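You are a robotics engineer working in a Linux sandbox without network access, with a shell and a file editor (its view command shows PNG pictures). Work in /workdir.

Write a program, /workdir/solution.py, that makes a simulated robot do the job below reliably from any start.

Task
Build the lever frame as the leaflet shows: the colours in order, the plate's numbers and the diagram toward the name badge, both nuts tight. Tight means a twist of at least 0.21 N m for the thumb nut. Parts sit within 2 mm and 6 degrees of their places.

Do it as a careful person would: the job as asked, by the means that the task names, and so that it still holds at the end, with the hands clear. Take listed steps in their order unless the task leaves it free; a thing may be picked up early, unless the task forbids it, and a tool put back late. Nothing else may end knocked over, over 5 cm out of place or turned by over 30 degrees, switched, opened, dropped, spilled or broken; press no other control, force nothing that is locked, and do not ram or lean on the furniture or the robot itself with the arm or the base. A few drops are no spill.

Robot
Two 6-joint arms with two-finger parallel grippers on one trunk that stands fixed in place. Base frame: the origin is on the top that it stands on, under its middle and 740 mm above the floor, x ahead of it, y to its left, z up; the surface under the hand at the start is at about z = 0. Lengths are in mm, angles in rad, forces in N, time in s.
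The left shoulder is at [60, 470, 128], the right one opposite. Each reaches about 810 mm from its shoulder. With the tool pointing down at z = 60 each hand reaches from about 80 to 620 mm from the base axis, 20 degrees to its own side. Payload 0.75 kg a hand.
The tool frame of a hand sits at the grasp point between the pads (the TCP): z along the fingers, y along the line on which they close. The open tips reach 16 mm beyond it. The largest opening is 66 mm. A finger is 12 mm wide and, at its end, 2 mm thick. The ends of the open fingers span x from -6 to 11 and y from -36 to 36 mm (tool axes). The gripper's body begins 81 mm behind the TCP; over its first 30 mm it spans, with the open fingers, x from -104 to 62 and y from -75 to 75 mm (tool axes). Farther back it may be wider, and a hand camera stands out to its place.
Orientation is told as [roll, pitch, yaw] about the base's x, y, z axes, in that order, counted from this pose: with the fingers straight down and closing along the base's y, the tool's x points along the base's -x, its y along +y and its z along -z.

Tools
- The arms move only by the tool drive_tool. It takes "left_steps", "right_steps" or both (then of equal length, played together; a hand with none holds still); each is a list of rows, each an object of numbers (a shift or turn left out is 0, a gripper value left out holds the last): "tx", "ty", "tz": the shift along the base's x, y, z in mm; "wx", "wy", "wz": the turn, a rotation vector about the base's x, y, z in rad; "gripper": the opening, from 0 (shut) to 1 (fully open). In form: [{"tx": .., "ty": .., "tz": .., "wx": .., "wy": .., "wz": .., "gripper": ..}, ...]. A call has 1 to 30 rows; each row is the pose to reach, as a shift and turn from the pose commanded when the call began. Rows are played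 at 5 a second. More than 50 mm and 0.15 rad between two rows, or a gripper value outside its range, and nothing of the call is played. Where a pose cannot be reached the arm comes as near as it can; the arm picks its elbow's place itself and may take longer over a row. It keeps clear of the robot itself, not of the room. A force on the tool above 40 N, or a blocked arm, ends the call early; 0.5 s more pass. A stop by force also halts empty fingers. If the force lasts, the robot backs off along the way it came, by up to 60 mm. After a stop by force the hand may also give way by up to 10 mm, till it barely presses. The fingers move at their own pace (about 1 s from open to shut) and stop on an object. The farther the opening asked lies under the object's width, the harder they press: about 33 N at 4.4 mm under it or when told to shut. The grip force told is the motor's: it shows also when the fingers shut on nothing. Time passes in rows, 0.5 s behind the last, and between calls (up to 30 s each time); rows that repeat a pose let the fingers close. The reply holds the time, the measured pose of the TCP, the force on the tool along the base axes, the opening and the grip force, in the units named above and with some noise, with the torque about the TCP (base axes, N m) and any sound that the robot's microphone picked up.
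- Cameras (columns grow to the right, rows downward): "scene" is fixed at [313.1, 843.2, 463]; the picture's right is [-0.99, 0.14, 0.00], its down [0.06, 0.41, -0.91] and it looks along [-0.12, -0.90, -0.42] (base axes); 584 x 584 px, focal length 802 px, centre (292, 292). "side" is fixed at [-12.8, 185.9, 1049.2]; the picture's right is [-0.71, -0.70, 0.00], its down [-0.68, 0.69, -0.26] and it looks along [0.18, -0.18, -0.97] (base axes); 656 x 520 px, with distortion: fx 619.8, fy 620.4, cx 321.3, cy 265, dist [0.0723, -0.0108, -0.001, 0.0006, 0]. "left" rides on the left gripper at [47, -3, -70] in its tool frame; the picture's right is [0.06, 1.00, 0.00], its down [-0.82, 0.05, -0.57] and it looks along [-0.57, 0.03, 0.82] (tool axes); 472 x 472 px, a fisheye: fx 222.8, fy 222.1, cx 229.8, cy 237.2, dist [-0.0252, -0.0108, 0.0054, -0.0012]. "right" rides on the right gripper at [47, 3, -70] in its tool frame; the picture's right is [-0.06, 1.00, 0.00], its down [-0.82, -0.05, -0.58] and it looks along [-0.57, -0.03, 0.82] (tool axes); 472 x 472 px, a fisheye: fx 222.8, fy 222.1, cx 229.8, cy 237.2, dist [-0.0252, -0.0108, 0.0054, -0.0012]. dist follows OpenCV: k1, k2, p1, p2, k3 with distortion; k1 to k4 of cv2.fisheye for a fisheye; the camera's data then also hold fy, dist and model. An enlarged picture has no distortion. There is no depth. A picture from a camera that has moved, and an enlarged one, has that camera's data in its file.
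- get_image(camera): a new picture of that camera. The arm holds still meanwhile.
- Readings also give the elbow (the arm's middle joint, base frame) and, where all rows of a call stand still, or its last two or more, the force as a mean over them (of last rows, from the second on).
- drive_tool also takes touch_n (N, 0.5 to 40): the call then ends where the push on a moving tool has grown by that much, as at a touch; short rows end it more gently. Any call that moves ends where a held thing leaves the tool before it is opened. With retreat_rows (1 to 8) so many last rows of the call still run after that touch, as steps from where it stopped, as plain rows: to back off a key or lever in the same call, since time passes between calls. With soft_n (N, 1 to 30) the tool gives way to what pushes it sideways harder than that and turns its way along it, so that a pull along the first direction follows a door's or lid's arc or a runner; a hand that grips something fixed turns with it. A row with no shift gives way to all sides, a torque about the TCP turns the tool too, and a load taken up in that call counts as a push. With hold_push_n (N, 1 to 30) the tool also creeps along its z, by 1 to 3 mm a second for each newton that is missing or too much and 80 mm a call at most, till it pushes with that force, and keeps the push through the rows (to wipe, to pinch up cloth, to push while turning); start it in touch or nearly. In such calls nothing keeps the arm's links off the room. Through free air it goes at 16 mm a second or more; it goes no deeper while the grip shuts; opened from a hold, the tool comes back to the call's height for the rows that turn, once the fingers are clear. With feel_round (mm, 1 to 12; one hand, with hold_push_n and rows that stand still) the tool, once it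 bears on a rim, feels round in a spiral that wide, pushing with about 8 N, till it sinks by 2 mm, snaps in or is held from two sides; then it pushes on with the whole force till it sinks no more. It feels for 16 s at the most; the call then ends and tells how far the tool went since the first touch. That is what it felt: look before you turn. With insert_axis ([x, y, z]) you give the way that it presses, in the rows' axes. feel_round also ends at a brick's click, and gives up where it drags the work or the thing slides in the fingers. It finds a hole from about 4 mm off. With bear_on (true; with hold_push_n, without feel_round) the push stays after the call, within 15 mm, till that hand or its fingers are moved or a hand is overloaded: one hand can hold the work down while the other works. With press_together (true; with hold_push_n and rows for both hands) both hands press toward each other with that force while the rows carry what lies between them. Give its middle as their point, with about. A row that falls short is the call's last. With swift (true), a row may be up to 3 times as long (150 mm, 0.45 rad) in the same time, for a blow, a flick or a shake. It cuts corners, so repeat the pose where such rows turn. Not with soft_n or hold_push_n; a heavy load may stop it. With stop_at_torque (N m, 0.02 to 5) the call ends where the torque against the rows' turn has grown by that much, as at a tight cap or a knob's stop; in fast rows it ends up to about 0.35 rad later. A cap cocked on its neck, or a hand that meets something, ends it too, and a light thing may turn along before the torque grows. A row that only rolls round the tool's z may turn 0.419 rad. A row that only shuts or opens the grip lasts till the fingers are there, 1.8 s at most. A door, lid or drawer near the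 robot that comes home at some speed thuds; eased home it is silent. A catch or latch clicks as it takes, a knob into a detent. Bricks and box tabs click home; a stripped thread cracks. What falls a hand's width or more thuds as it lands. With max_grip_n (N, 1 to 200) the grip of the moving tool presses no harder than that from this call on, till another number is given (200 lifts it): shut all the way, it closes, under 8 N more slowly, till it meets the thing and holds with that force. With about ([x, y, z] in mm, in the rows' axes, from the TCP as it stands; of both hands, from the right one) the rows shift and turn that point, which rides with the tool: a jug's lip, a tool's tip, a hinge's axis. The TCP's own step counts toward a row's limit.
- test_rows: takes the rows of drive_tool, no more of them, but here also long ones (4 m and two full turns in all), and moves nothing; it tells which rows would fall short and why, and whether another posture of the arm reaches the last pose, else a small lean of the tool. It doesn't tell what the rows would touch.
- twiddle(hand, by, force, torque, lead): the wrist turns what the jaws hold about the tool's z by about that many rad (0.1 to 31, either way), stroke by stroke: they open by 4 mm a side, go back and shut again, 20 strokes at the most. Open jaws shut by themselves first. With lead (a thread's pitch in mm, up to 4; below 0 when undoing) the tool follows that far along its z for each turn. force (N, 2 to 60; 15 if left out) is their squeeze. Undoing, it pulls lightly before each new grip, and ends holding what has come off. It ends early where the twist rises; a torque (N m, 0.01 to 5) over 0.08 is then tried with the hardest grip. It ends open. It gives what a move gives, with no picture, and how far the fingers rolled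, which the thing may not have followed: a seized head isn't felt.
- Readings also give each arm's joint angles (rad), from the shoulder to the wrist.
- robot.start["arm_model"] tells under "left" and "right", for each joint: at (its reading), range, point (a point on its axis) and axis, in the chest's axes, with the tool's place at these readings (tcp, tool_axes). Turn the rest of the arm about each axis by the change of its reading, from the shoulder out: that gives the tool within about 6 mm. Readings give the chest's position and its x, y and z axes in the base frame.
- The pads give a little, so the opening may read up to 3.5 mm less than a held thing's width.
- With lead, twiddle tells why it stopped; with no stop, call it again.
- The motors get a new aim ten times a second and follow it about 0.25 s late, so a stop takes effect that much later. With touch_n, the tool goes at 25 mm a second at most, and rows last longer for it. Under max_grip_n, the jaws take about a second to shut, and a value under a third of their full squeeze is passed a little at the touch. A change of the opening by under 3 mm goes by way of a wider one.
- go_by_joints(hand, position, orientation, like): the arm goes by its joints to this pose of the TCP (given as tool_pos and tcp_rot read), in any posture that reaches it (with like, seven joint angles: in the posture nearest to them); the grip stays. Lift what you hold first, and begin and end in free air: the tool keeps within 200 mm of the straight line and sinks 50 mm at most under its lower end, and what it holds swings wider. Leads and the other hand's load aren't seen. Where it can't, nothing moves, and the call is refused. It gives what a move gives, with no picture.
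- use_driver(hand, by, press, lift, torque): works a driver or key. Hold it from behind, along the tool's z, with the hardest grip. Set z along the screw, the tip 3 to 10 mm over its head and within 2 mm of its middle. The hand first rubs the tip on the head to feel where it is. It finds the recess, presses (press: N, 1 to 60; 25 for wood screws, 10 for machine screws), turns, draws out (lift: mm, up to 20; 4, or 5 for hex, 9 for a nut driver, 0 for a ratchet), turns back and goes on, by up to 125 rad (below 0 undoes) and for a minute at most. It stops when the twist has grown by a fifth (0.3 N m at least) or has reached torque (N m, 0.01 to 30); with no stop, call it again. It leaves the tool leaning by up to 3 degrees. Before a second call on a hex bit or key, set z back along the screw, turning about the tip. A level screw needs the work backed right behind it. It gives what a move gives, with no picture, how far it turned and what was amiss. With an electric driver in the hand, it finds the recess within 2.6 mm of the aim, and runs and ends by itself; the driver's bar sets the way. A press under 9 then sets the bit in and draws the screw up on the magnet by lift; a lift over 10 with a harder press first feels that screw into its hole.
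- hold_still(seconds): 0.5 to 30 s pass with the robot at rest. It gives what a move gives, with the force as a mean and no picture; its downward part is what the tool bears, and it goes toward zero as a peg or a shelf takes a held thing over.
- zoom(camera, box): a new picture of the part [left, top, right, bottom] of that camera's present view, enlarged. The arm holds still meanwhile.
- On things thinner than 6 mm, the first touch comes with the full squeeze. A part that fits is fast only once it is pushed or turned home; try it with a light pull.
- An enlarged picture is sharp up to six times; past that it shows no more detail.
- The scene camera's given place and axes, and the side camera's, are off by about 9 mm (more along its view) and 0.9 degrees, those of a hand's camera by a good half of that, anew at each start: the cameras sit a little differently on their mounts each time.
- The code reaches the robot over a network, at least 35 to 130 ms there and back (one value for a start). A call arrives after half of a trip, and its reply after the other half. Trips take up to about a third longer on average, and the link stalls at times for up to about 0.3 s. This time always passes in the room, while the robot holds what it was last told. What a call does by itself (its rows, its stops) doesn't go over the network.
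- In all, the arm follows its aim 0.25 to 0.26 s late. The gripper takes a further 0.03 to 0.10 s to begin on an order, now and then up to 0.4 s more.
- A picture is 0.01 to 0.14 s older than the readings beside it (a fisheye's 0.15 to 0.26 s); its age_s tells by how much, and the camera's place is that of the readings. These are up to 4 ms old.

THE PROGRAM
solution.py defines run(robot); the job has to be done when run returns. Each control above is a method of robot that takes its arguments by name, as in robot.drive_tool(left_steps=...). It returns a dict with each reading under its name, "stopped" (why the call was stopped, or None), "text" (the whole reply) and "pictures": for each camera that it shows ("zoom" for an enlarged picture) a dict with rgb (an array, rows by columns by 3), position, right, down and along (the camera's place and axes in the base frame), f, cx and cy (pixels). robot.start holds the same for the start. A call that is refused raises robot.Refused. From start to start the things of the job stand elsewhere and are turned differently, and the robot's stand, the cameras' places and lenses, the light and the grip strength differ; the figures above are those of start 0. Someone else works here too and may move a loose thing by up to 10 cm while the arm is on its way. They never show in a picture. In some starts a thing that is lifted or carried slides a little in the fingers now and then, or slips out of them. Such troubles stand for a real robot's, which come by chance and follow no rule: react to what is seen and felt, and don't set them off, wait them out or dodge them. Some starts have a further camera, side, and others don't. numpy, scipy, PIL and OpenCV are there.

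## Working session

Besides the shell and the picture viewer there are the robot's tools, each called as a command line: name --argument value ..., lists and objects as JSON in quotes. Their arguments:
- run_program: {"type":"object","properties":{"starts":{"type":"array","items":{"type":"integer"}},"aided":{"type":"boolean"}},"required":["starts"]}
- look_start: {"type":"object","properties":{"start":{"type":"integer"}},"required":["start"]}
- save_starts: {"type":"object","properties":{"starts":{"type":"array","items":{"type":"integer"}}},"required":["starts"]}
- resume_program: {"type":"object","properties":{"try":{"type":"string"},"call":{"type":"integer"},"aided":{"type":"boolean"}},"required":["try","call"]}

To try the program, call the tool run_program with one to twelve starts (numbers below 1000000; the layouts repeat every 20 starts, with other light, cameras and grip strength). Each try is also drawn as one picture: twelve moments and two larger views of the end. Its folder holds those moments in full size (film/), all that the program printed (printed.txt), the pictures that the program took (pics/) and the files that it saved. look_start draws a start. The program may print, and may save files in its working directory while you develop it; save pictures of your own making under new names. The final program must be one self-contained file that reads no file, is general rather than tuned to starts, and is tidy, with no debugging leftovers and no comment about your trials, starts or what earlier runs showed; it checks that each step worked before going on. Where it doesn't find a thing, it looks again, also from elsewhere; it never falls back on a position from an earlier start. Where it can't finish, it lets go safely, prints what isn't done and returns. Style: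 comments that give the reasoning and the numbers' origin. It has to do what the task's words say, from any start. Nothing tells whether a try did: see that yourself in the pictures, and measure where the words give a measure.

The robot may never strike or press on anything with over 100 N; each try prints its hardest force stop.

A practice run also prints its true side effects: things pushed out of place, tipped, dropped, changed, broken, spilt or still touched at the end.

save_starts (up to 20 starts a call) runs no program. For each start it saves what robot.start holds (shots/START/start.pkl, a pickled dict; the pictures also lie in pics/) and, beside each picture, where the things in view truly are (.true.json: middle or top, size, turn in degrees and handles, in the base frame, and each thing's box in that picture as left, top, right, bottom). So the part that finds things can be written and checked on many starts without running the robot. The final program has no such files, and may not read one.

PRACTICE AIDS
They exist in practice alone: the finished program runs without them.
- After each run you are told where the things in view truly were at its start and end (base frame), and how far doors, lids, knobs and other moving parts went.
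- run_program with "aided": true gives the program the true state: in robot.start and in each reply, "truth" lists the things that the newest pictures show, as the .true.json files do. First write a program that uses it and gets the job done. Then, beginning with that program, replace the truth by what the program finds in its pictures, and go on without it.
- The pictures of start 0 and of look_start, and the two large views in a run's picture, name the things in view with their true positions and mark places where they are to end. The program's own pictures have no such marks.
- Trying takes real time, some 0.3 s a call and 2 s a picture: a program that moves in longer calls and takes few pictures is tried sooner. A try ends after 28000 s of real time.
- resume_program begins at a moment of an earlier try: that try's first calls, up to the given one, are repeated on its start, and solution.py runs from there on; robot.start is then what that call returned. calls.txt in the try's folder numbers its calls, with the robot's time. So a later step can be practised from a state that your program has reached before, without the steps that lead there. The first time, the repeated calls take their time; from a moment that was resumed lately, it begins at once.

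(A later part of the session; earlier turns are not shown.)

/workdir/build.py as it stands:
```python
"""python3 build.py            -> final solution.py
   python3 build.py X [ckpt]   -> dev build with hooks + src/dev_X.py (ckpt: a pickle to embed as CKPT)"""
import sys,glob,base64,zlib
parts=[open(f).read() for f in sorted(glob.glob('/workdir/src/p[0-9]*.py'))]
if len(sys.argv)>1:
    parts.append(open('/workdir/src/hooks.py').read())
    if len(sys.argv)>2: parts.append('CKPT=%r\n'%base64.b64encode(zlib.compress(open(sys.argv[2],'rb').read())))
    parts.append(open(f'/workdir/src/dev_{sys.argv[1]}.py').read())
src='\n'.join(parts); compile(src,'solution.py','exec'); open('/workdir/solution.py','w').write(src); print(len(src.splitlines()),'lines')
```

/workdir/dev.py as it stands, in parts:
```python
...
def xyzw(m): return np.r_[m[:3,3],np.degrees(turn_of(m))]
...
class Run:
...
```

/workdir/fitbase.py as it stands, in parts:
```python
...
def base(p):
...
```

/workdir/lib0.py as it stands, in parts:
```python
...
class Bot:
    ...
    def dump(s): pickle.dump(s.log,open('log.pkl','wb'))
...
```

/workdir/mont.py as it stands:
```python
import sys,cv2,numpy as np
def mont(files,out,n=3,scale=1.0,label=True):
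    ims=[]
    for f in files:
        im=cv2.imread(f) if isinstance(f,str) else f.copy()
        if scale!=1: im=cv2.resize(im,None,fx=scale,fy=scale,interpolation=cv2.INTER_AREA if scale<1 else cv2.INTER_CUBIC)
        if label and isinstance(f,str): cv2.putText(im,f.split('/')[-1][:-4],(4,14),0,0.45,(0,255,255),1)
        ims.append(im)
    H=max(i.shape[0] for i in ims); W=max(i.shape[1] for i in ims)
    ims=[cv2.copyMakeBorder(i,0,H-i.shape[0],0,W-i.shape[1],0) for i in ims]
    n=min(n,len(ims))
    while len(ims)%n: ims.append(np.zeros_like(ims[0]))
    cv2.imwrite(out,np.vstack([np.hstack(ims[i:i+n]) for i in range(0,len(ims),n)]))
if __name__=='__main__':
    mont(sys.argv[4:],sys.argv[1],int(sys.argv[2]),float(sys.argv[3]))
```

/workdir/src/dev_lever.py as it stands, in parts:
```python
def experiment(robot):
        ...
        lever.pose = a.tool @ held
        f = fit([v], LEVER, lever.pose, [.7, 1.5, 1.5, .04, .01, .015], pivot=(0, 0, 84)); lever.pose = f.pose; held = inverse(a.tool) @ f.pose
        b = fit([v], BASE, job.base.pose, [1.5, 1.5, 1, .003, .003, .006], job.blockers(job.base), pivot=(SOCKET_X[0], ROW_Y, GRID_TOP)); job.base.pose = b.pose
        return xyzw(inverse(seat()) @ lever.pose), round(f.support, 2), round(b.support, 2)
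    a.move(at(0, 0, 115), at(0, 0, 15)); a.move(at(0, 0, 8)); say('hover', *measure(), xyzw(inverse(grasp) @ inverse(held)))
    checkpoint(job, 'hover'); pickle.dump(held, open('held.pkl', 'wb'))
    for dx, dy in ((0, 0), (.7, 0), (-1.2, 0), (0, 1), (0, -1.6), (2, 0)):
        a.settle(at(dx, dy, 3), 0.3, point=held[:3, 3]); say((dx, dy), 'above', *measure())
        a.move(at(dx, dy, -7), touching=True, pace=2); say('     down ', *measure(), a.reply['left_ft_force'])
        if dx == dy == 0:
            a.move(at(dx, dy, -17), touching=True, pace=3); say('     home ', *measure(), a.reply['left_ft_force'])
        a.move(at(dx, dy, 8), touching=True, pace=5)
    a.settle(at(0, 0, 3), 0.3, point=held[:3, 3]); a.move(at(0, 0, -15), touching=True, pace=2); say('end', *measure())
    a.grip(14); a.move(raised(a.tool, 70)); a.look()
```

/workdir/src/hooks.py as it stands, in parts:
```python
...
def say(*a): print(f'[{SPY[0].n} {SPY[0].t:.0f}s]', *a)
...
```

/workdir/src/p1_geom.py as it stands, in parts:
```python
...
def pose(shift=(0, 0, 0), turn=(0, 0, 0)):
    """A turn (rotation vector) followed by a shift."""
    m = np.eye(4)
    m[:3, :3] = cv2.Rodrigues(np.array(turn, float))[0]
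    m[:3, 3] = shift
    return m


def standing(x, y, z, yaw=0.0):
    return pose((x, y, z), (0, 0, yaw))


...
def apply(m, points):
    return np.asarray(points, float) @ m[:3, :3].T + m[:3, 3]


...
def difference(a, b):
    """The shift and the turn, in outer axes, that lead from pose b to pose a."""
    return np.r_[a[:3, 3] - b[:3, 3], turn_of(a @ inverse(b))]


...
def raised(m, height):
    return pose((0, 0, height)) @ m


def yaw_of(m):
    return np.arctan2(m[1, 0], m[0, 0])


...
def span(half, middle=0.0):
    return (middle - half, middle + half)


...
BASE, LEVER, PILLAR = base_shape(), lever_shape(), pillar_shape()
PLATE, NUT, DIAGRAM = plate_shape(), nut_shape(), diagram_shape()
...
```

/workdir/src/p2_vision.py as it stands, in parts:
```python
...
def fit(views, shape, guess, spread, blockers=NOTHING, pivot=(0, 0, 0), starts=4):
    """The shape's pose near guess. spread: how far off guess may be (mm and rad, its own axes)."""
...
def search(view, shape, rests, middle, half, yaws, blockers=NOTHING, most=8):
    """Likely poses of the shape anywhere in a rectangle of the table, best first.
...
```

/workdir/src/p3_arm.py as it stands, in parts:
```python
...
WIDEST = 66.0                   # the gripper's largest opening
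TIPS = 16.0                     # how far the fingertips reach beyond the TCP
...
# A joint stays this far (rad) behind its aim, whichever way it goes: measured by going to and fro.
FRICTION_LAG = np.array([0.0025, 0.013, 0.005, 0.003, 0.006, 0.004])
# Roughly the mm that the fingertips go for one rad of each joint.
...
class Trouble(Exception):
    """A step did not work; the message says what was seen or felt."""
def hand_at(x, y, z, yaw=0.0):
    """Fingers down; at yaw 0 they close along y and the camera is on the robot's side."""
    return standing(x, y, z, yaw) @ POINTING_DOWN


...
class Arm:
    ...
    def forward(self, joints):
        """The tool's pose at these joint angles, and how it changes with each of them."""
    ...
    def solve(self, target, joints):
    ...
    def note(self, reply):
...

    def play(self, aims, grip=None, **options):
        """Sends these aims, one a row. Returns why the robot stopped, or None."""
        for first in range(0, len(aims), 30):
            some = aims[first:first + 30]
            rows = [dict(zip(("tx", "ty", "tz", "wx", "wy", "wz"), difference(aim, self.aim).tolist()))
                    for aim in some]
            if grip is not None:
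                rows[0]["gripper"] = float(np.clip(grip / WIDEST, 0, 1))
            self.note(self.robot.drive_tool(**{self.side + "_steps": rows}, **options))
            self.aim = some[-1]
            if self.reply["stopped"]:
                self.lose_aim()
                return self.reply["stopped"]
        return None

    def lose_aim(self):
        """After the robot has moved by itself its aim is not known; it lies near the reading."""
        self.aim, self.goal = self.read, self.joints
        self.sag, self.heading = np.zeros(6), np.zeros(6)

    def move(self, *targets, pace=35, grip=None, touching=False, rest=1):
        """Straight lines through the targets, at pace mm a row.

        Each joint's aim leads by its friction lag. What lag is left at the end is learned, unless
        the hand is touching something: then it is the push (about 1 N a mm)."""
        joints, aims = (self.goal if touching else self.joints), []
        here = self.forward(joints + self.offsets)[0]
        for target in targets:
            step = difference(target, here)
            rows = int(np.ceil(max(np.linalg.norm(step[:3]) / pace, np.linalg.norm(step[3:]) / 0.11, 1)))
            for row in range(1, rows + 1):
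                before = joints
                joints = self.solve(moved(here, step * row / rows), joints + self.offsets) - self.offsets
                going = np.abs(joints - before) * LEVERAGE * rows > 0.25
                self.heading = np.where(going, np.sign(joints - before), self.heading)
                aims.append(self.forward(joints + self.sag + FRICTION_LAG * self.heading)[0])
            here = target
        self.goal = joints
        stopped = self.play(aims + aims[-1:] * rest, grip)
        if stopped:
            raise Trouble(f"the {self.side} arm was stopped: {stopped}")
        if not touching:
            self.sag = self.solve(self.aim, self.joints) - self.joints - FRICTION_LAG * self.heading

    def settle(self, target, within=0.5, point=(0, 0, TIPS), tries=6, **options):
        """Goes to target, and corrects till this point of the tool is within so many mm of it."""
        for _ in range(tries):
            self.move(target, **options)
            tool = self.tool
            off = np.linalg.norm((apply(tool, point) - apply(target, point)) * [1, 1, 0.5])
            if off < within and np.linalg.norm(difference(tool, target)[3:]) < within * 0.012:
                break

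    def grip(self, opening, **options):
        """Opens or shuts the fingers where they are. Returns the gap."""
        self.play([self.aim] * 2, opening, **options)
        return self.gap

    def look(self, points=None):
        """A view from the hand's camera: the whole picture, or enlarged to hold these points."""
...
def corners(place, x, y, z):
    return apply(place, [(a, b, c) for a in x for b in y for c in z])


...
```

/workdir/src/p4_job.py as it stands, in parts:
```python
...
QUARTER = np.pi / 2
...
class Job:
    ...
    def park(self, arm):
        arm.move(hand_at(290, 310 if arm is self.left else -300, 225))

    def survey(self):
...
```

View /workdir/v/a.png

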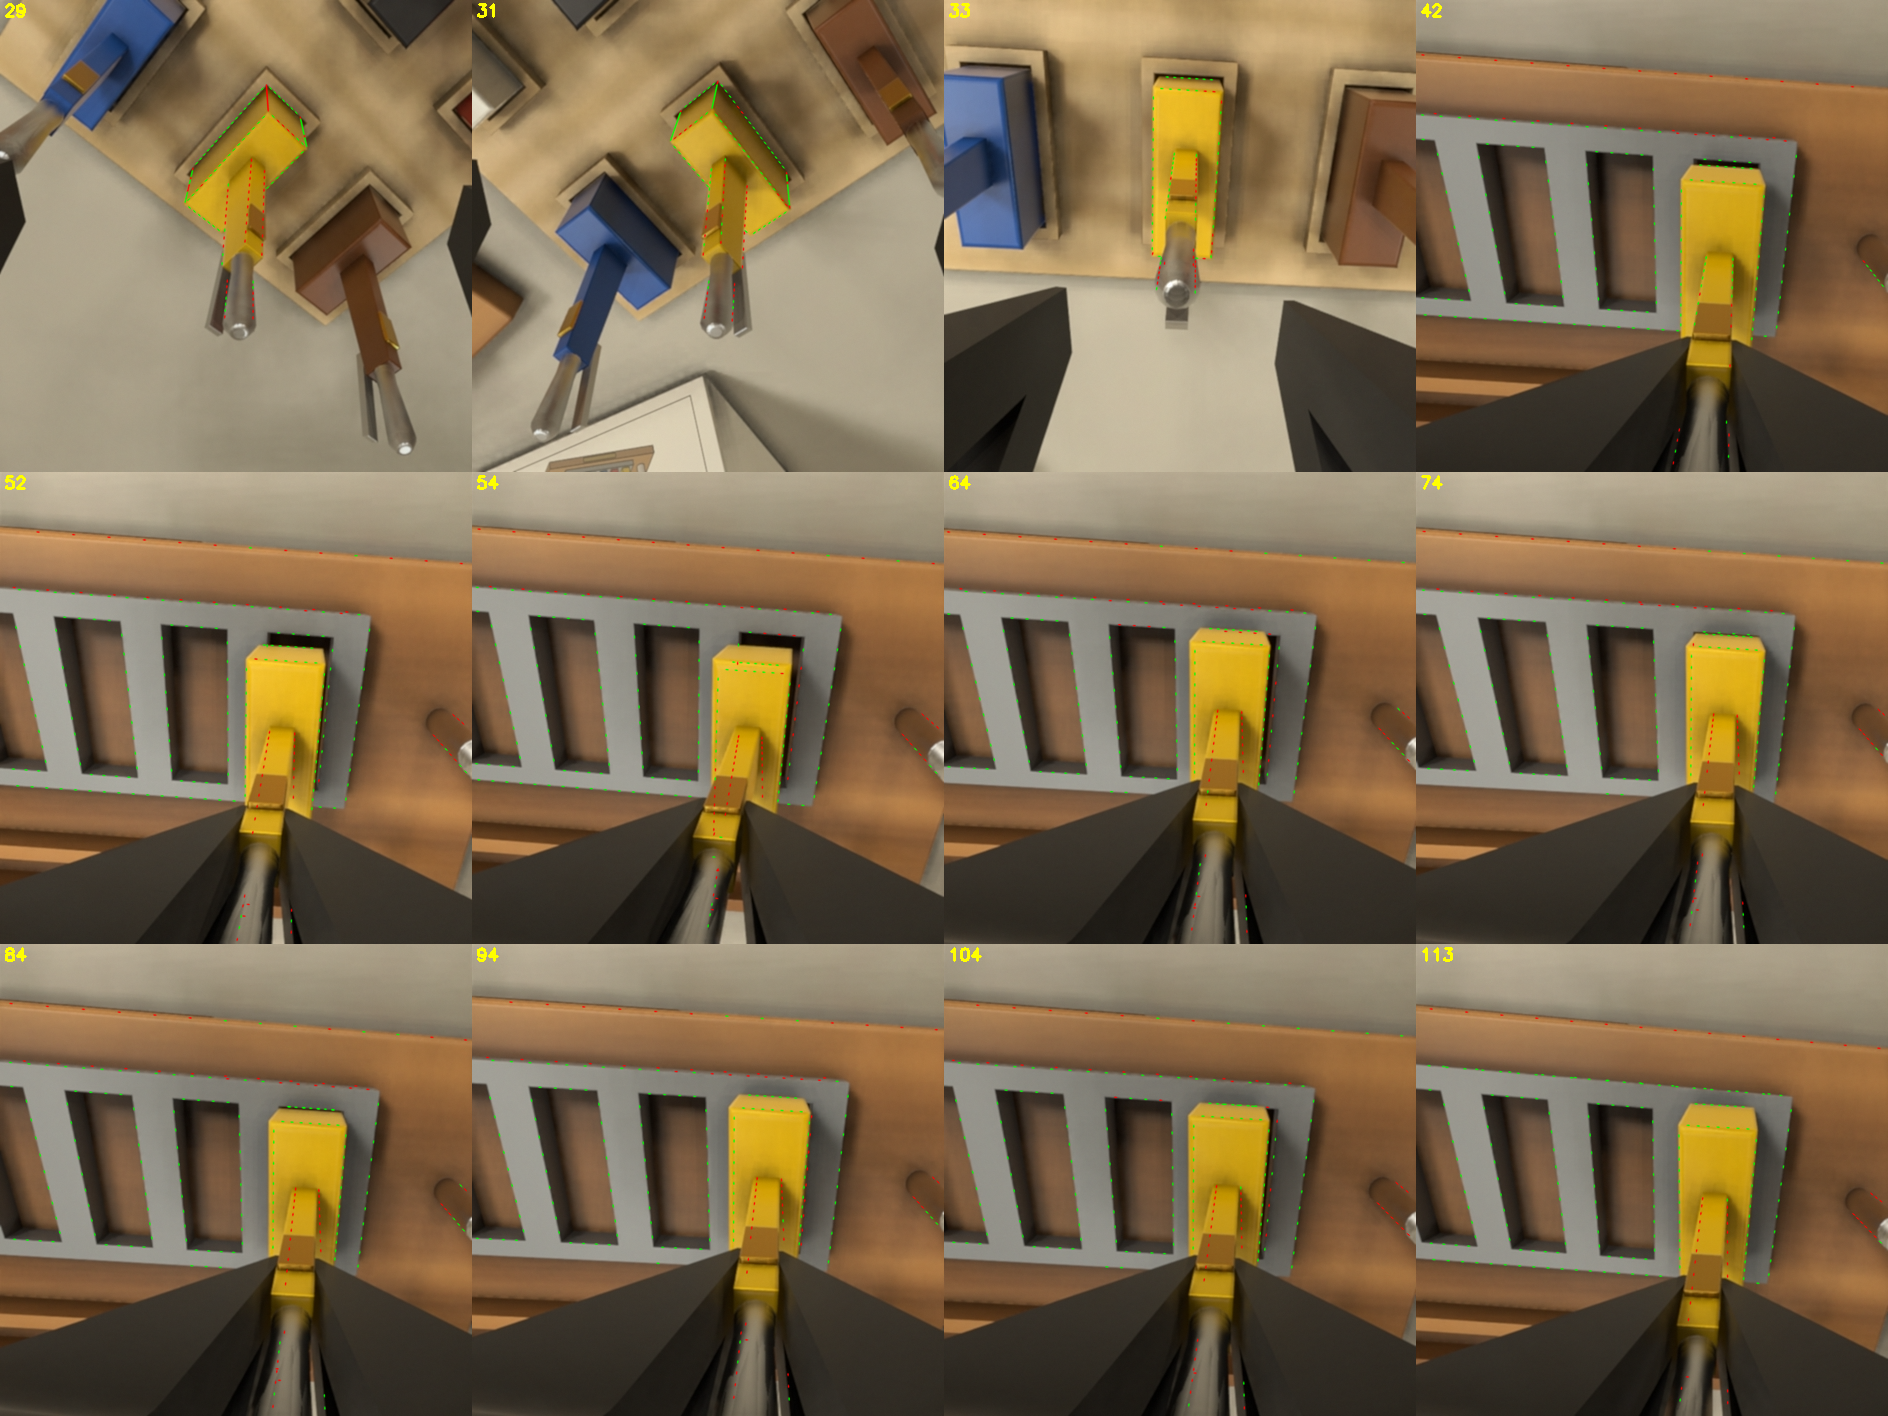

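```bash
cd /workdir && cat > t7.py <<'E'
from dev import *
img=np.full((700,1800,3),255,np.uint8)
for k,s in enumerate((1,5)):
    r=Run(f'009_start{s}')
    M=[m for m in r.moves if m['n']>40 and not m['k'].get('touching')]
    pre=np.array([m['aim']-m['before'] for m in M])*1e3; post=np.array([m['aim']-m['joints'] for m in M])*1e3
    for j in range(6):
        c=np.median(post[:,j]); o=(150+300*j,175+350*k); sc=4 if j in(1,2) else 7
        cv2.line(img,(o[0]-145,o[1]),(o[0]+145,o[1]),(0,0,0)); cv2.line(img,(o[0],o[1]-170),(o[0],o[1]+170),(0,0,0)); cv2.line(img,(o[0]-100,o[1]+100),(o[0]+100,o[1]-100),(200,200,200))
        for t in range(-20,21,5): cv2.circle(img,(o[0],o[1]+t*sc),2,(0,0,0),-1); cv2.circle(img,(o[0]+t*sc,o[1]),2,(0,0,0),-1)
        for a,b in zip(pre[:,j],post[:,j]): cv2.circle(img,(int(o[0]+np.clip((a-c)*sc,-145,145)),int(o[1]-(b-c)*sc)),3,(255,0,0),-1)
        cv2.putText(img,f'j{j} c={c:.1f}',(o[0]-140,o[1]-150),0,.5,(0,0,255))
    print([ (n,[t for t in tr if 'yellow' in t['name']]) for n,tr in r.truth][-1])
cv2.imwrite('v/a.png',img)
E
python3 t7.py; sed -n 1,200p fitlever.py | head -50; grep -n "^def \|^class " vis0.py
```

```text
(116, [{'name': 'yellow signal lever', 'centre': [277.0, 129.0, 82.0], 'size': [18.0, 44.0, 121.0], 'yaw': -77.0, 'tilt': 17, 'foot_top_z': [18.0, 146.0]}])
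(120, [{'name': 'yellow signal lever', 'centre': [275.0, 187.0, 26.0], 'size': [18.0, 44.0, 121.0], 'yaw': 83.0, 'tilt': 107, 'foot_top_z': [-3.0, 54.0]}])
from vis0 import *
from mont import mont
np.set_printoptions(precision=2,suppress=True,linewidth=170)
par=dict(bx=9,by=22,bz=34,tx=3.3,b0=-6,b1=6,t0=-4.3,t1=4.3,tz=92,r0=2.7,r1=3.9,hz=116,px=14.5,py=27.5,pz=7,qx=10.5,qy=23.5,cx=2,c0=5,c1=8,cz0=78,cz1=110,cw=2.5,nz0=71,nz1=85,nx=2.6,ny=-6)
def lever(m,p,x,y,z=6.):
    globals().update({'_'+k:v for k,v in p.items()})
    m.box(x-_bx,x+_bx,y-_by,y+_by,z,z+_bz,5,10,6,False)
    for s in(-1,1):
        m.seg((x+s*_tx,y+_b0,z+_bz),(x+s*_tx,y+_t0,z+_tz),12); m.seg((x+s*_tx,y+_b1,z+_bz),(x+s*_tx,y+_t1,z+_tz),12)
        m.seg((x+s*_cx,y+_c0+_cw,z+_cz0),(x+s*_cx,y+_c1+_cw,z+_cz1),6); m.seg((x+s*_cx,y+_c0,z+_cz0),(x+s*_cx,y+_c1,z+_cz1),6)
    m.rect(x-_tx,x+_tx,y+_t0,y+_t1,z+_tz,2,3); m.rect(x-_tx,x+_tx,y+_b0,y+_b1,z+_bz,2,3)
    m.rect(x-_cx,x+_cx,y+_c1,y+_c1+_cw,z+_cz1,2,1)
    for k in range(6):
        a=(k+1)/6; m.solid(x-_tx,x+_tx,y+_b0+(_t0-_b0)*a,y+_b1+(_t1-_b1)*a,z+_bz+(_tz-_bz)*k/6-1,z+_bz+(_tz-_bz)*a)
        m.solid(x-_cx,x+_cx,y+_c0+(_c1-_c0)*a,y+_c0+_cw+(_c1-_c0)*(a-1/6),z+_cz0+(_cz1-_cz0)*k/6-.3,z+_cz0+(_cz1-_cz0)*a)
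    m.tube(x,y,z+_tz,z+_hz,_r0,_r1,8)
    m.box(x-_nx,x+_nx,y+_ny,y-4,z+_nz0,z+_nz1,2,1,4)
def board(p):
    m=M(); m.box(-90,90,-85,85,0,6,12,12,1)
    for x in(-56,0,56):
        for y in(-43,43):
            lever(m,p,x,y); m.rect(x-_px,x+_px,y-_py,y+_py,6+_pz,5,8); m.rect(x-_qx,x+_qx,y-_qy,y+_qy,6+_pz,5,8); m.posts(x-_px,x+_px,y-_py,y+_py,6,6+_pz,2); m.rect(x-_px,x+_px,y-_py,y+_py,6,3,5)
            m.solid(x-_px,x-_qx,y-_py,y+_py,5,6+_pz);m.solid(x+_qx,x+_px,y-_py,y+_py,5,6+_pz);m.solid(x-_px,x+_px,y-_py,y-_qy,5,6+_pz);m.solid(x-_px,x+_px,y+_qy,y+_py,5,6+_pz)
    return m
def shiftsearch(c,m,Q,R=60):
    z=measure(c,m,Q,2); g=prep(c); gx,gy=cv2.Sobel(g,5,1,0),cv2.Sobel(g,5,0,1); u,n=z['u'][z['vis']],z['n'][z['vis']]; best=(0,0,0); H,W=g.shape[:2]
    for dx in range(-R,R,2):
        for dy in range(-R,R,2):
            U=(u+[dx,dy]).round().astype(int).clip(0,[W-1,H-1]); s=np.minimum(np.linalg.norm(gx[U[:,1],U[:,0]]*n[:,:1]+gy[U[:,1],U[:,0]]*n[:,1:],axis=1),80).sum()
            if s>best[0]: best=(s,dx,dy)
    a=ray(c,[[W/2,H/2]])[0]; b=ray(c,[[W/2+best[1],H/2+best[2]]])[0]
    return T(Rot.from_rotvec(np.cross(a,b)).as_matrix())@Q
if __name__=='__main__':
    A=load('004_start15'); views=[]; poses={}
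    T15=T(Rz(np.radians(-90)),(280,330,0))
    for k,c,TB in[('a',loadpic('runs/002_start13/pics/008_zoom'),T(Rz(np.radians(-86)),(271,333,0))),('b',A['scene_red'],T15),('c',A['side_red'],T15),('d',A['scene_brown'],T15)]:
        poses[k]=shiftsearch(c,board(par),inv(camT(c))@TB,110); views.append((c,k))
    _,poses=bundle(board,par,[],views,poses,(8,6),False)
    par,poses=bundle(board,par,[k for k in par if k!='hz'],views,poses,(8,6,4,3,2))
    mont([draw(c,board(par),poses[k],1)for c,k in views[:3]],'v/a.png',3)
5:def T(R=None,p=(0,0,0)):
9:def Rz(a): return Rot.from_euler('z',a).as_matrix()
10:def camT(c):
13:def ap(M,P): return np.asarray(P,float)@M[:3,:3].T+M[:3,3]
14:def inv(M): return np.linalg.inv(M)
15:def dT(x): return T(Rot.from_rotvec(x[3:]).as_matrix(),x[:3])
16:def proj(c,X):
25:def ray(c,u):
33:class M:
70:def edges(img,u,nrm,rng,thr=4.0):
80:def prep(c):
84:def measure(c,m,Tco,rng):
94:def draw(c,m,Tco,scale=2,rng=3):
101:def bundle(build,par,free,views,poses,rngs=(8,5,3,2,2),verbose=True):
119:def load(run): return {p['name']:p for p in pickle.load(open(f'/workdir/runs/{run}/log.pkl','rb'))}
120:def loadpic(path):
122:def pnp(c,P,u,T0):
125:def backp(c,Tco,u,z,ax=2):
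```

View /workdir/v/a.png

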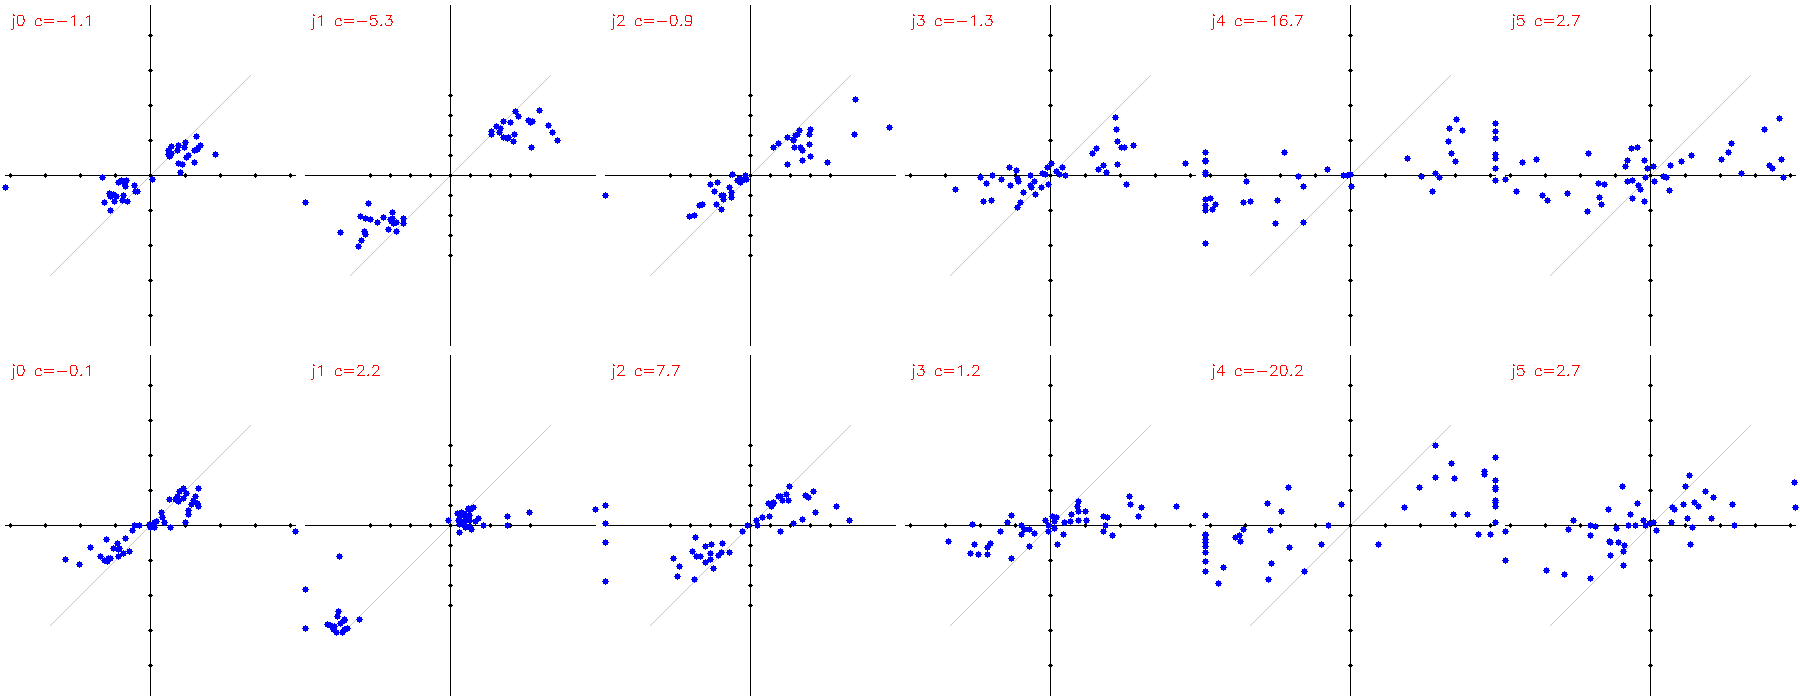

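```bash
cd /workdir && python3 - <<'E'
s=open('src/p3_arm.py').read()
s=s.replace("FRICTION_LAG = np.array([0.0025, 0.013, 0.005, 0.003, 0.006, 0.004])","FRICTION_LAG = np.array([2.5, 11.5, 6.5, 1.5, 2.0, 1.0]) / 1000")
s=s.replace("""            self.sag = self.solve(self.aim, self.joints) - self.joints - FRICTION_LAG * self.heading
""","""            self.sag = self.sag + 0.6 * (self.goal - self.joints)       # part of it is chance
""")
old=s[s.index("    def settle("):s.index("    def grip(")]
new='''    def settle(self, target, within=0.7, point=(0, 0, TIPS), tries=6):
        """Corrects till this point of the tool is within so many mm of where target puts it."""
        for _ in range(tries):
            tool, rates = self.forward(self.joints + self.offsets)
            off = apply(target, point) - apply(tool, point)
            if np.linalg.norm(difference(target, tool)[3:]) > 0.012:
                self.move(target, pace=10)
            elif np.linalg.norm(off * [1, 1, 0.6]) > within:
                # The wrist joints only move in jumps, so the three big joints take up the rest.
                rates = rates[:3, :3] + np.cross(rates[3:, :3].T, tool[:3, :3] @ point).T
                change = np.r_[np.linalg.solve(rates, off), 0, 0, 0]
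                self.move(self.forward(self.joints + self.offsets + change)[0], pace=10)
            else:
                return

'''
s=s.replace(old,new); open('src/p3_arm.py','w').write(s)
E
cat > src/dev_close.py <<'E'
def experiment(robot):
    job = Job(robot); say('survey', job.survey(), xyzw(job.base.pose)); a = job.right; places = {}
    v = a.look()
    for name, sh, z, yaws, sp in (('pillar', PILLAR, 6, [0], [2,2,1,.005,.005,.001]), ('nut', NUT, 6, [0], [2,2,1,.005,.005,.001]), ('plate', PLATE, 18, np.arange(-110,-69,4), [3,3,3,.01,.01,.03])):
        c = search(v, sh, [standing(0, 0, z)], np.array([270, -285]), (125, 150), np.radians(yaws), most=3)
        places[name] = max([fit([v], sh, p, sp, starts=2) for p in c], key=lambda f: f.support).pose
    P = places['plate']; P = standing(*P[:2, 3], 0, yaw_of(P)); places['diagram'] = P @ pose((0, 90, 6)); tags = {}
    def shot(tag, target, pts):
        a.move(target, rest=2); a.look(pts); tags[robot.n] = tag
    for name in ('pillar', 'nut'):
        p = places[name][:3, 3]; box = corners(places[name], span(20), span(20), (0, 36 if name == 'pillar' else 16))
        for yaw, back, z in ((0, 0, 75), (1.5, 0, 75), (0, 25, 70)):
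            shot(name, hand_at(p[0], p[1], z, yaw) @ pose((back, 0, 0)), box)
        shot(name, standing(*p, 0) @ pose(turn=(0, -0.7, 0)) @ hand_at(0, 0, 80), box)
        a.move(hand_at(230, -280, 110))
    for x, y, z, yaw, xs in ((0, -10, 130, 1, span(140)), (80, 0, 80, 1, (20, 140)), (-80, 0, 80, 1, (-140, -20)), (75, 0, 80, 2, (55, 140)), (70, -40, 70, 1, (20, 140))):
        shot('plate', P @ hand_at(x, y, z, yaw * QUARTER), corners(places['plate'], xs, span(28), (0, 5)))
    a.move(hand_at(280, -280, 170))
    for x, y, z, yaw in ((0, 0, 150, 1), (0, 55, 165, 1), (40, 40, 170, 1.6), (0, 90, 175, 2)):
        shot('diagram', P @ hand_at(x, y, z, yaw * QUARTER), corners(places['diagram'], span(90), span(15), (0, 110)))
    job.park(a); a = job.left; B = job.base.pose; places['base'] = B
    a.move(hand_at(280, 150, 200))
    for x, y, z, yaw, xs in ((-60, 0, 110, 1, (-150, 10)), (40, 20, 110, 1, (-30, 150)), (-110, -18, 110, 0, (-150, -50)), (-60, -60, 100, 0.6, (-150, 10)), (-60, 40, 110, 0, (-150, 10))):
        shot('base', B @ hand_at(x, y, z, yaw * QUARTER), corners(B, xs, span(62), (0, 60)))
    pickle.dump((places, tags), open('places.pkl', 'wb'))
    rng = np.random.default_rng(0); pt = np.array([3.7, 0, 97])
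    for i in range(14):
        T = hand_at(270 + rng.uniform(-20, 20), rng.uniform(-30, 120), 135, rng.uniform(-.2, .2)); a.move(raised(T, 30)); a.move(T, pace=12); e0 = apply(a.tool, pt) - apply(T, pt); n = robot.n
        a.settle(T, 0.6, pt, 8); print(e0, robot.n - n, apply(a.tool, pt) - apply(T, pt), np.degrees(difference(a.tool, T)[3:]))
E
python3 build.py close
```

```text
874 lines
```

run_program --starts '[6,7]' --aided true

```text
start 6: the program ran to its end; ended at 76 s after 45 calls; force stops 0; side effects: none; picture: runs/010_start6/film.png
truly, at the start (base frame, mm): lever frame base middle [261.0, 29.0, 36.0], turned -91.0 degrees; yellow signal lever middle [310.0, 324.0, 67.0], turned -88.0 degrees; red signal lever middle [222.0, 377.0, 67.0], turned -88.0 degrees; blue signal lever middle [312.0, 268.0, 67.0], turned -88.0 degrees; black signal lever middle [224.0, 321.0, 67.0], turned -88.0 degrees; brown signal lever middle [308.0, 380.0, 67.0], turned -88.0 degrees; white signal lever middle [226.0, 265.0, 67.0], turned -88.0 degrees; slotted plate middle [285.0, -285.0, 21.0], turned -90.0 degrees; spacer pillar middle [205.0, -170.0, 23.0], turned -90.0 degrees; spacer pillar middle [205.0, -220.0, 23.0], turned -90.0 degrees; track diagram middle [375.0, -285.0, 60.0], turned -90.0 degrees; thumb nut middle [208.0, -325.0, 13.0], turned 90.0 degrees; thumb nut middle [208.0, -390.0, 13.0], turned 90.0 degrees; lever frame leaflet middle [500.0, 51.0, 133.0], turned -90.0 degrees; lever board middle [267.0, 322.0, 7.0], turned -88.0 degrees; fittings board middle [290.0, -285.0, 10.0], turned -90.0 degrees
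truly, at the end (base frame, mm): lever frame base middle [261.0, 29.0, 36.0], turned -91.0 degrees; yellow signal lever middle [310.0, 324.0, 67.0], turned -88.0 degrees; red signal lever middle [222.0, 377.0, 67.0], turned -88.0 degrees; blue signal lever middle [312.0, 268.0, 67.0], turned -88.0 degrees; black signal lever middle [224.0, 321.0, 67.0], turned -88.0 degrees; brown signal lever middle [308.0, 380.0, 67.0], turned -88.0 degrees; white signal lever middle [226.0, 265.0, 67.0], turned -88.0 degrees; slotted plate middle [285.0, -285.0, 21.0], turned -90.0 degrees; spacer pillar middle [205.0, -170.0, 23.0], turned -90.0 degrees; spacer pillar middle [205.0, -220.0, 23.0], turned -90.0 degrees; track diagram middle [375.0, -285.0, 60.0], turned -90.0 degrees; thumb nut middle [208.0, -325.0, 13.0], turned 90.0 degrees; thumb nut middle [208.0, -390.0, 13.0], turned 90.0 degrees; fittings board middle [290.0, -285.0, 10.0], turned -90.0 degrees; lever board middle [267.0, 322.0, 7.0], turned -88.0 degrees; lever frame leaflet middle [500.0, 51.0, 133.0], turned -90.0 degrees
[26 48s] survey 1.959386962565749 [268.61  26.15   0.     0.     0.   -91.77]
Traceback (most recent call last):
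  File "solution.py", line 601, in play
    self.note(self.robot.drive_tool(**{self.side + "_steps": rows}, **options))
              ~~~~~~~~~~~~~~~~~~~~~^^^^^^^^^^^^^^^^^^^^^^^^^^^^^^^^^^^^^^^^^^^
  File "solution.py", line 781, in call
    out = getattr(s.r, name)(**k); s.n += 1; s.see(out)
Refused: row 1 steps farther than a row can; nothing moved
calls 44 time 75.5 real 92

start 7: the program ran to its end; ended at 75 s after 45 calls; force stops 0; side effects: none; picture: runs/010_start7/film.png
truly, at the start (base frame, mm): lever frame base middle [285.0, 51.0, 36.0], turned -76.0 degrees; yellow signal lever middle [323.0, 330.0, 67.0], turned -90.0 degrees; red signal lever middle [237.0, 386.0, 67.0], turned -90.0 degrees; blue signal lever middle [323.0, 274.0, 67.0], turned -90.0 degrees; black signal lever middle [237.0, 330.0, 67.0], turned -90.0 degrees; brown signal lever middle [323.0, 386.0, 67.0], turned -90.0 degrees; white signal lever middle [237.0, 274.0, 67.0], turned -90.0 degrees; slotted plate middle [288.0, -291.0, 21.0], turned -89.0 degrees; spacer pillar middle [206.0, -177.0, 23.0], turned -89.0 degrees; spacer pillar middle [207.0, -227.0, 23.0], turned -89.0 degrees; track diagram middle [378.0, -290.0, 60.0], turned -89.0 degrees; thumb nut middle [212.0, -332.0, 13.0], turned 91.0 degrees; thumb nut middle [212.0, -397.0, 13.0], turned 91.0 degrees; lever frame leaflet middle [498.0, 47.0, 133.0], turned -89.0 degrees; fittings board middle [293.0, -291.0, 10.0], turned -89.0 degrees; lever board middle [280.0, 330.0, 7.0], turned -90.0 degrees
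truly, at the end (base frame, mm): lever frame base middle [285.0, 51.0, 36.0], turned -76.0 degrees; yellow signal lever middle [323.0, 330.0, 67.0], turned -90.0 degrees; red signal lever middle [237.0, 386.0, 67.0], turned -90.0 degrees; blue signal lever middle [323.0, 274.0, 67.0], turned -90.0 degrees; black signal lever middle [237.0, 330.0, 67.0], turned -90.0 degrees; brown signal lever middle [323.0, 386.0, 67.0], turned -90.0 degrees; white signal lever middle [237.0, 274.0, 67.0], turned -90.0 degrees; slotted plate middle [288.0, -291.0, 21.0], turned -89.0 degrees; spacer pillar middle [206.0, -177.0, 23.0], turned -89.0 degrees; spacer pillar middle [207.0, -227.0, 23.0], turned -89.0 degrees; track diagram middle [378.0, -290.0, 60.0], turned -89.0 degrees; thumb nut middle [212.0, -332.0, 13.0], turned 91.0 degrees; thumb nut middle [212.0, -397.0, 13.0], turned 91.0 degrees; fittings board middle [293.0, -291.0, 10.0], turned -89.0 degrees; lever board middle [280.0, 330.0, 7.0], turned -90.0 degrees; lever frame leaflet middle [498.0, 47.0, 133.0], turned -89.0 degrees
[26 47s] survey 2.1785267127135524 [285.11  52.6    0.     0.     0.   -75.36]
Traceback (most recent call last):
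  File "solution.py", line 601, in play
    self.note(self.robot.drive_tool(**{self.side + "_steps": rows}, **options))
              ~~~~~~~~~~~~~~~~~~~~~^^^^^^^^^^^^^^^^^^^^^^^^^^^^^^^^^^^^^^^^^^^
  File "solution.py", line 781, in call
    out = getattr(s.r, name)(**k); s.n += 1; s.see(out)
Refused: row 1 steps farther than a row can; nothing moved
calls 44 time 75.2 real 89
```

```bash
cd /workdir && cat > t8.py <<'E'
from dev import *
r=Run('010_start6')
for m in r.moves[-9:]: print(m['n'],m['tool'][:3,3],m['off'][:3],np.degrees(m['off'][3:]),'q',m['joints'],'sag',np.round(m['sag']*1e3,1))
print(r.replies[-1][3]['text'][:900])
E
python3 t8.py
```

```text
30 [ 207.95 -221.2    75.08] [-0.33  0.12  0.08] [ 0.28  0.25 -0.26] q [ 1.05 -0.08  2.21  0.    1.01 -0.45] sag [  1.8   4.6   3.9  -3.3 -26.1   6.7]
32 [ 182.55 -221.79   72.32] [-0.73 -0.47  2.32] [ 0.24 -0.65  0.47] q [ 1.13 -0.12  2.27 -0.01  0.99  1.13] sag [ -2.8  12.1   1.3   2.7 -25.6   3.8]
34 [ 154.56 -223.2    65.03] [-2.17 -1.88 -2.23] [-0.86  0.73  0.73] q [ 1.72 -0.07  2.43 -0.81  1.06  2.21] sag [ -3.7  13.1  -1.6  -5.4 -21.9  17.5]
36 [ 232.36 -281.26  109.67] [ 2.36 -1.26 -0.33] [-0.4  -0.29 -0.69] q [ 0.85 -0.25  2.25 -0.01  1.14  0.87] sag [ -1.5  10.7  -0.1   0.1 -22.1  10.2]
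37 [ 209.85 -325.66   79.5 ] [0.7  0.53 4.5 ] [ 0.28 -0.34 -0.43] q [ 0.78 -0.37  2.47 -0.01  1.04  0.79] sag [ -1.5  18.    4.4   0.5 -29.4   5.5]
39 [ 208.17 -327.59   72.87] [-0.99 -1.4  -2.13] [-0.33  0.81  0.19] q [ 0.78 -0.35  2.48  0.    1.03 -0.73] sag [  2.6  12.6   3.8  -3.4 -31.8  13.6]
41 [ 184.66 -325.51   73.85] [0.5  0.68 3.85] [ 0.67 -0.61 -0.09] q [ 0.88 -0.43  2.54 -0.    1.02  0.88] sag [  2.2  23.4   4.8  -3.1 -34.2  12.2]
43 [ 160.85 -326.08   66.91] [3.23 0.12 0.46] [-0.58 10.46  0.88] q [ 1.57 -0.52  2.73 -0.62  1.02  1.91] sag [138.6  79.7  24.6 -95.2  28.4 222.6]
44 [ 160.55 -325.69   66.85] [-69.45 -45.69 -43.15] [ -0.25 -29.66   1.05] q [ 1.58 -0.52  2.73 -0.62  1.02  1.91] sag [138.6  79.7  24.6 -95.2  28.4 222.6]
time: 75.5
left_tool_pos: [287.1, 311.8, 228.5]
left_tcp_rot: [-0.012, -0.005, 0.009]
left_ft_force: [-0.5, -0.8, -0.3]
left_ft_torque: [0.02, -0.03, -0.02]
left_finger_gap: 66.2
left_grasp_force: 0.1
left_joint angles: [0.604, -0.279, 0.0, 1.864, 0.007, 1.545, 0.613]
left_elbow: [40.5, 483.9, 435.1]
right_tool_pos: [158.8, -325.1, 65.6]
right_tcp_rot: [-0.002, -0.52, 0.021]
right_ft_force: [0.3, 0.7, 0.8]
right_ft_torque: [0.07, 0.1, 0.05]
right_finger_gap: 66.0
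right_grasp_force: 0.2
right_joint angles: [1.573, -0.52, 0.0, 2.73, -0.621, 1.019, 1.908]
right_elbow: [60.6, -565.0, 416.7]
right hand out of reach, approached as far as the arm can: row 6 (row 6: the arm would meet the robot's body; short by 3.0 mm and 0.07 rad)
right joints allow a turn about the tool's z of: [0.0, -1.92]
chest position: [-0.0, 0.2, 128.0]
chest axes: [[1.0, 0.0, 0.0], [0.0, 1.0, 0.0], [0.0, 0.0, 1.0]]
```

```bash
cd /workdir && python3 - <<'E'
s=open('src/p3_arm.py').read()
old=s[s.index("    def play("):s.index("    def lose_aim")]
new='''    def play(self, aims, grip=None, **options):
        """Sends these aims, one a row."""
        for first in range(0, len(aims), 30):
            some = aims[first:first + 30]
            rows = [dict(zip(("tx", "ty", "tz", "wx", "wy", "wz"), difference(aim, self.aim).tolist()))
                    for aim in some]
            if grip is not None:
                rows[0]["gripper"] = float(np.clip(grip / WIDEST, 0, 1))
            self.note(self.robot.drive_tool(**{self.side + "_steps": rows}, **options))
            self.aim = some[-1]
            behind = difference(self.aim, self.read)
            short = np.linalg.norm(behind[:3]) > 35 or np.linalg.norm(behind[3:]) > 0.15
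            if self.reply["stopped"] or short:
                self.lose_aim()
                raise Trouble(f"the {self.side} arm stopped: {self.reply['stopped'] or 'it fell short'}")

'''
s=s.replace(old,new)
s=s.replace("""        stopped = self.play(aims + aims[-1:] * rest, grip)
        if stopped:
            raise Trouble(f"the {self.side} arm was stopped: {stopped}")
""","""        self.play(aims + aims[-1:] * rest, grip)
""")
open('src/p3_arm.py','w').write(s)
s=open('src/dev_close.py').read()
s=s.replace("standing(*p, 0) @ pose(turn=(0, -0.7, 0))","standing(*p, 1.0) @ pose(turn=(0, -0.6, 0))")
open('src/dev_close.py','w').write(s)
E
python3 build.py close
```

```text
873 lines
```

run_program --starts '[8,9]' --aided true

```text
start 8: the program ran to its end; ended at 231 s after 176 calls; force stops 0; side effects: none; picture: runs/011_start8/film.png
truly, at the start (base frame, mm): lever frame base middle [288.0, 46.0, 36.0], turned -99.0 degrees; yellow signal lever middle [308.0, 335.0, 67.0], turned -88.0 degrees; red signal lever middle [220.0, 388.0, 67.0], turned -88.0 degrees; blue signal lever middle [309.0, 279.0, 67.0], turned -88.0 degrees; black signal lever middle [222.0, 332.0, 67.0], turned -88.0 degrees; brown signal lever middle [306.0, 391.0, 67.0], turned -88.0 degrees; white signal lever middle [223.0, 276.0, 67.0], turned -88.0 degrees; slotted plate middle [283.0, -278.0, 21.0], turned -91.0 degrees; spacer pillar middle [205.0, -161.0, 23.0], turned -91.0 degrees; spacer pillar middle [204.0, -211.0, 23.0], turned -91.0 degrees; track diagram middle [373.0, -281.0, 60.0], turned -91.0 degrees; thumb nut middle [205.0, -316.0, 13.0], turned 89.0 degrees; thumb nut middle [203.0, -382.0, 13.0], turned 89.0 degrees; lever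 frame leaflet middle [506.0, 52.0, 133.0], turned -91.0 degrees; fittings board middle [287.0, -278.0, 10.0], turned -91.0 degrees; lever board middle [265.0, 333.0, 7.0], turned -88.0 degrees
truly, at the end (base frame, mm): lever frame base middle [288.0, 46.0, 36.0], turned -99.0 degrees; yellow signal lever middle [308.0, 335.0, 67.0], turned -88.0 degrees; red signal lever middle [220.0, 388.0, 67.0], turned -88.0 degrees; blue signal lever middle [309.0, 279.0, 67.0], turned -88.0 degrees; black signal lever middle [222.0, 332.0, 67.0], turned -88.0 degrees; brown signal lever middle [306.0, 391.0, 67.0], turned -88.0 degrees; white signal lever middle [223.0, 276.0, 67.0], turned -88.0 degrees; slotted plate middle [283.0, -278.0, 21.0], turned -91.0 degrees; spacer pillar middle [205.0, -161.0, 23.0], turned -91.0 degrees; spacer pillar middle [204.0, -211.0, 23.0], turned -91.0 degrees; track diagram middle [373.0, -281.0, 60.0], turned -91.0 degrees; thumb nut middle [205.0, -316.0, 13.0], turned 89.0 degrees; thumb nut middle [203.0, -382.0, 13.0], turned 89.0 degrees; fittings board middle [287.0, -278.0, 10.0], turned -91.0 degrees; lever frame leaflet middle [506.0, 52.0, 133.0], turned -91.0 degrees; lever board middle [265.0, 333.0, 7.0], turned -88.0 degrees
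[26 47s] survey 2.2373772450816083 [288.09  47.24   0.     0.     0.   -99.05]
[-0.69  1.13 -2.68] 8 [-0.11 -0.79  0.17] [-0.11  0.05 -0.43]
[-0.67  1.44  2.13] 5 [-0.02  0.08 -0.1 ] [-0.05  0.08  0.27]
[-0.87  1.02 -1.51] 1 [ 0.04  0.44 -0.41] [ 0.06 -0.18 -0.34]
[-0.98  1.07  0.63] 2 [-0.33  0.13 -0.3 ] [0.05 0.25 0.02]
[ 0.29  1.76 -6.53] 8 [ 0.55 -1.39  2.36] [-0.41 -0.17  0.21]
[1.32 1.03 2.56] 8 [-0.8  -0.01  0.23] [-0.01  0.22 -0.1 ]
[ 0.31  0.13 -0.8 ] 0 [ 0.31  0.13 -0.8 ] [ 0.2  -0.05 -0.12]
[-1.14  1.49  1.1 ] 1 [-0.05 -0.04  0.49] [ 0.05 -0.1   0.15]
[-2.28  2.84 -5.72] 8 [ 0.07 -2.25  3.79] [-0.13 -0.48 -0.34]
[-1.36 -0.14  1.32] 4 [ 0.05 -0.46 -0.59] [ 0.21  0.19 -0.01]
[-1.33  1.02 -1.31] 8 [-0.29  0.74 -0.42] [-0.07 -0.16 -0.44]
[-1.04 -0.37  1.04] 8 [-0.7   1.07  0.07] [ 0.09 -0.04  0.25]
[ 0.88  0.47 -0.48] 8 [-0.04  0.18  0.35] [ 0.33 -0.08  0.07]
[-0.68  0.29 -0.31] 3 [-0.17 -0.26 -0.2 ] [ 0.1  -0.12 -0.38]
calls 176 time 231.4 real 233

start 9: the program ran to its end; ended at 228 s after 162 calls; force stops 0; side effects: none; picture: runs/011_start9/film.png
truly, at the start (base frame, mm): lever frame base middle [287.0, 40.0, 36.0], turned -96.0 degrees; yellow signal lever middle [305.0, 335.0, 67.0], turned -89.0 degrees; red signal lever middle [217.0, 389.0, 67.0], turned -89.0 degrees; blue signal lever middle [306.0, 279.0, 67.0], turned -89.0 degrees; black signal lever middle [219.0, 333.0, 67.0], turned -89.0 degrees; brown signal lever middle [303.0, 391.0, 67.0], turned -89.0 degrees; white signal lever middle [220.0, 277.0, 67.0], turned -89.0 degrees; slotted plate middle [293.0, -285.0, 21.0], turned -87.0 degrees; spacer pillar middle [208.0, -174.0, 23.0], turned -87.0 degrees; spacer pillar middle [210.0, -224.0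, 23.0], turned -87.0 degrees; track diagram middle [383.0, -281.0, 60.0], turned -87.0 degrees; thumb nut middle [218.0, -328.0, 13.0], turned 93.0 degrees; thumb nut middle [220.0, -393.0, 13.0], turned 93.0 degrees; lever frame leaflet middle [493.0, 60.0, 133.0], turned -87.0 degrees; lever board middle [262.0, 334.0, 7.0], turned -89.0 degrees; fittings board middle [298.0, -285.0, 10.0], turned -87.0 degrees
truly, at the end (base frame, mm): lever frame base middle [287.0, 40.0, 36.0], turned -96.0 degrees; yellow signal lever middle [305.0, 335.0, 67.0], turned -89.0 degrees; red signal lever middle [217.0, 389.0, 67.0], turned -89.0 degrees; blue signal lever middle [306.0, 279.0, 67.0], turned -89.0 degrees; black signal lever middle [219.0, 333.0, 67.0], turned -89.0 degrees; brown signal lever middle [303.0, 391.0, 67.0], turned -89.0 degrees; white signal lever middle [220.0, 277.0, 67.0], turned -89.0 degrees; slotted plate middle [293.0, -285.0, 21.0], turned -87.0 degrees; spacer pillar middle [208.0, -174.0, 23.0], turned -87.0 degrees; spacer pillar middle [210.0, -224.0, 23.0], turned -87.0 degrees; track diagram middle [383.0, -281.0, 60.0], turned -87.0 degrees; thumb nut middle [218.0, -328.0, 13.0], turned 93.0 degrees; thumb nut middle [220.0, -393.0, 13.0], turned 93.0 degrees; lever frame leaflet middle [493.0, 60.0, 133.0], turned -87.0 degrees; fittings board middle [298.0, -285.0, 10.0], turned -87.0 degrees; lever board middle [262.0, 334.0, 7.0], turned -89.0 degrees
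[26 49s] survey 1.8764897880514266 [282.02  36.24   0.     0.     0.   -95.82]
[-0.52  1.09 -4.26] 5 [-0.    0.49 -0.21] [0.01 0.02 0.29]
[0.45 2.09 3.18] 2 [ 0.51  0.14 -0.18] [ 0.11 -0.04  0.03]
[-0.96  0.59 -1.16] 2 [-0.02 -0.37 -0.59] [ 0.05  0.02 -0.  ]
[-1.66  2.22  1.67] 5 [-0.13  0.55 -0.29] [-0.08  0.04  0.15]
[-1.45  1.21 -4.73] 8 [ 0.03 -0.94  2.42] [-0.09 -0.24 -0.  ]
[-0.48  0.4   1.01] 4 [-0.07  0.1  -0.4 ] [ 0.07  0.22 -0.29]
[ 0.78  1.99 -0.78] 4 [-0.23  0.4  -0.32] [-0.04 -0.08 -0.29]
[-0.05  1.18  2.34] 5 [-0.1   0.36  0.28] [-0.15 -0.09  0.08]
[-0.09  1.54  1.1 ] 8 [0.14 0.59 0.03] [0.25 0.31 0.08]
[-0.19  0.52  1.4 ] 2 [ 0.2  -0.2  -0.09] [-0.19  0.15 -0.17]
[ 1.39  2.16 -1.22] 5 [ 0.5  -0.02  0.24] [-0.13 -0.03 -0.3 ]
[ 0.37 -0.2   3.34] 3 [-0.01 -0.57 -0.25] [ 0.21 -0.08  0.27]
[0.29 0.95 1.82] 4 [0.32 0.07 0.01] [ 0.03 -0.07  0.07]
[0.91 0.04 1.05] 1 [ 0.01 -0.03  0.35] [ 0.04 -0.    0.35]
calls 162 time 227.9 real 227
```

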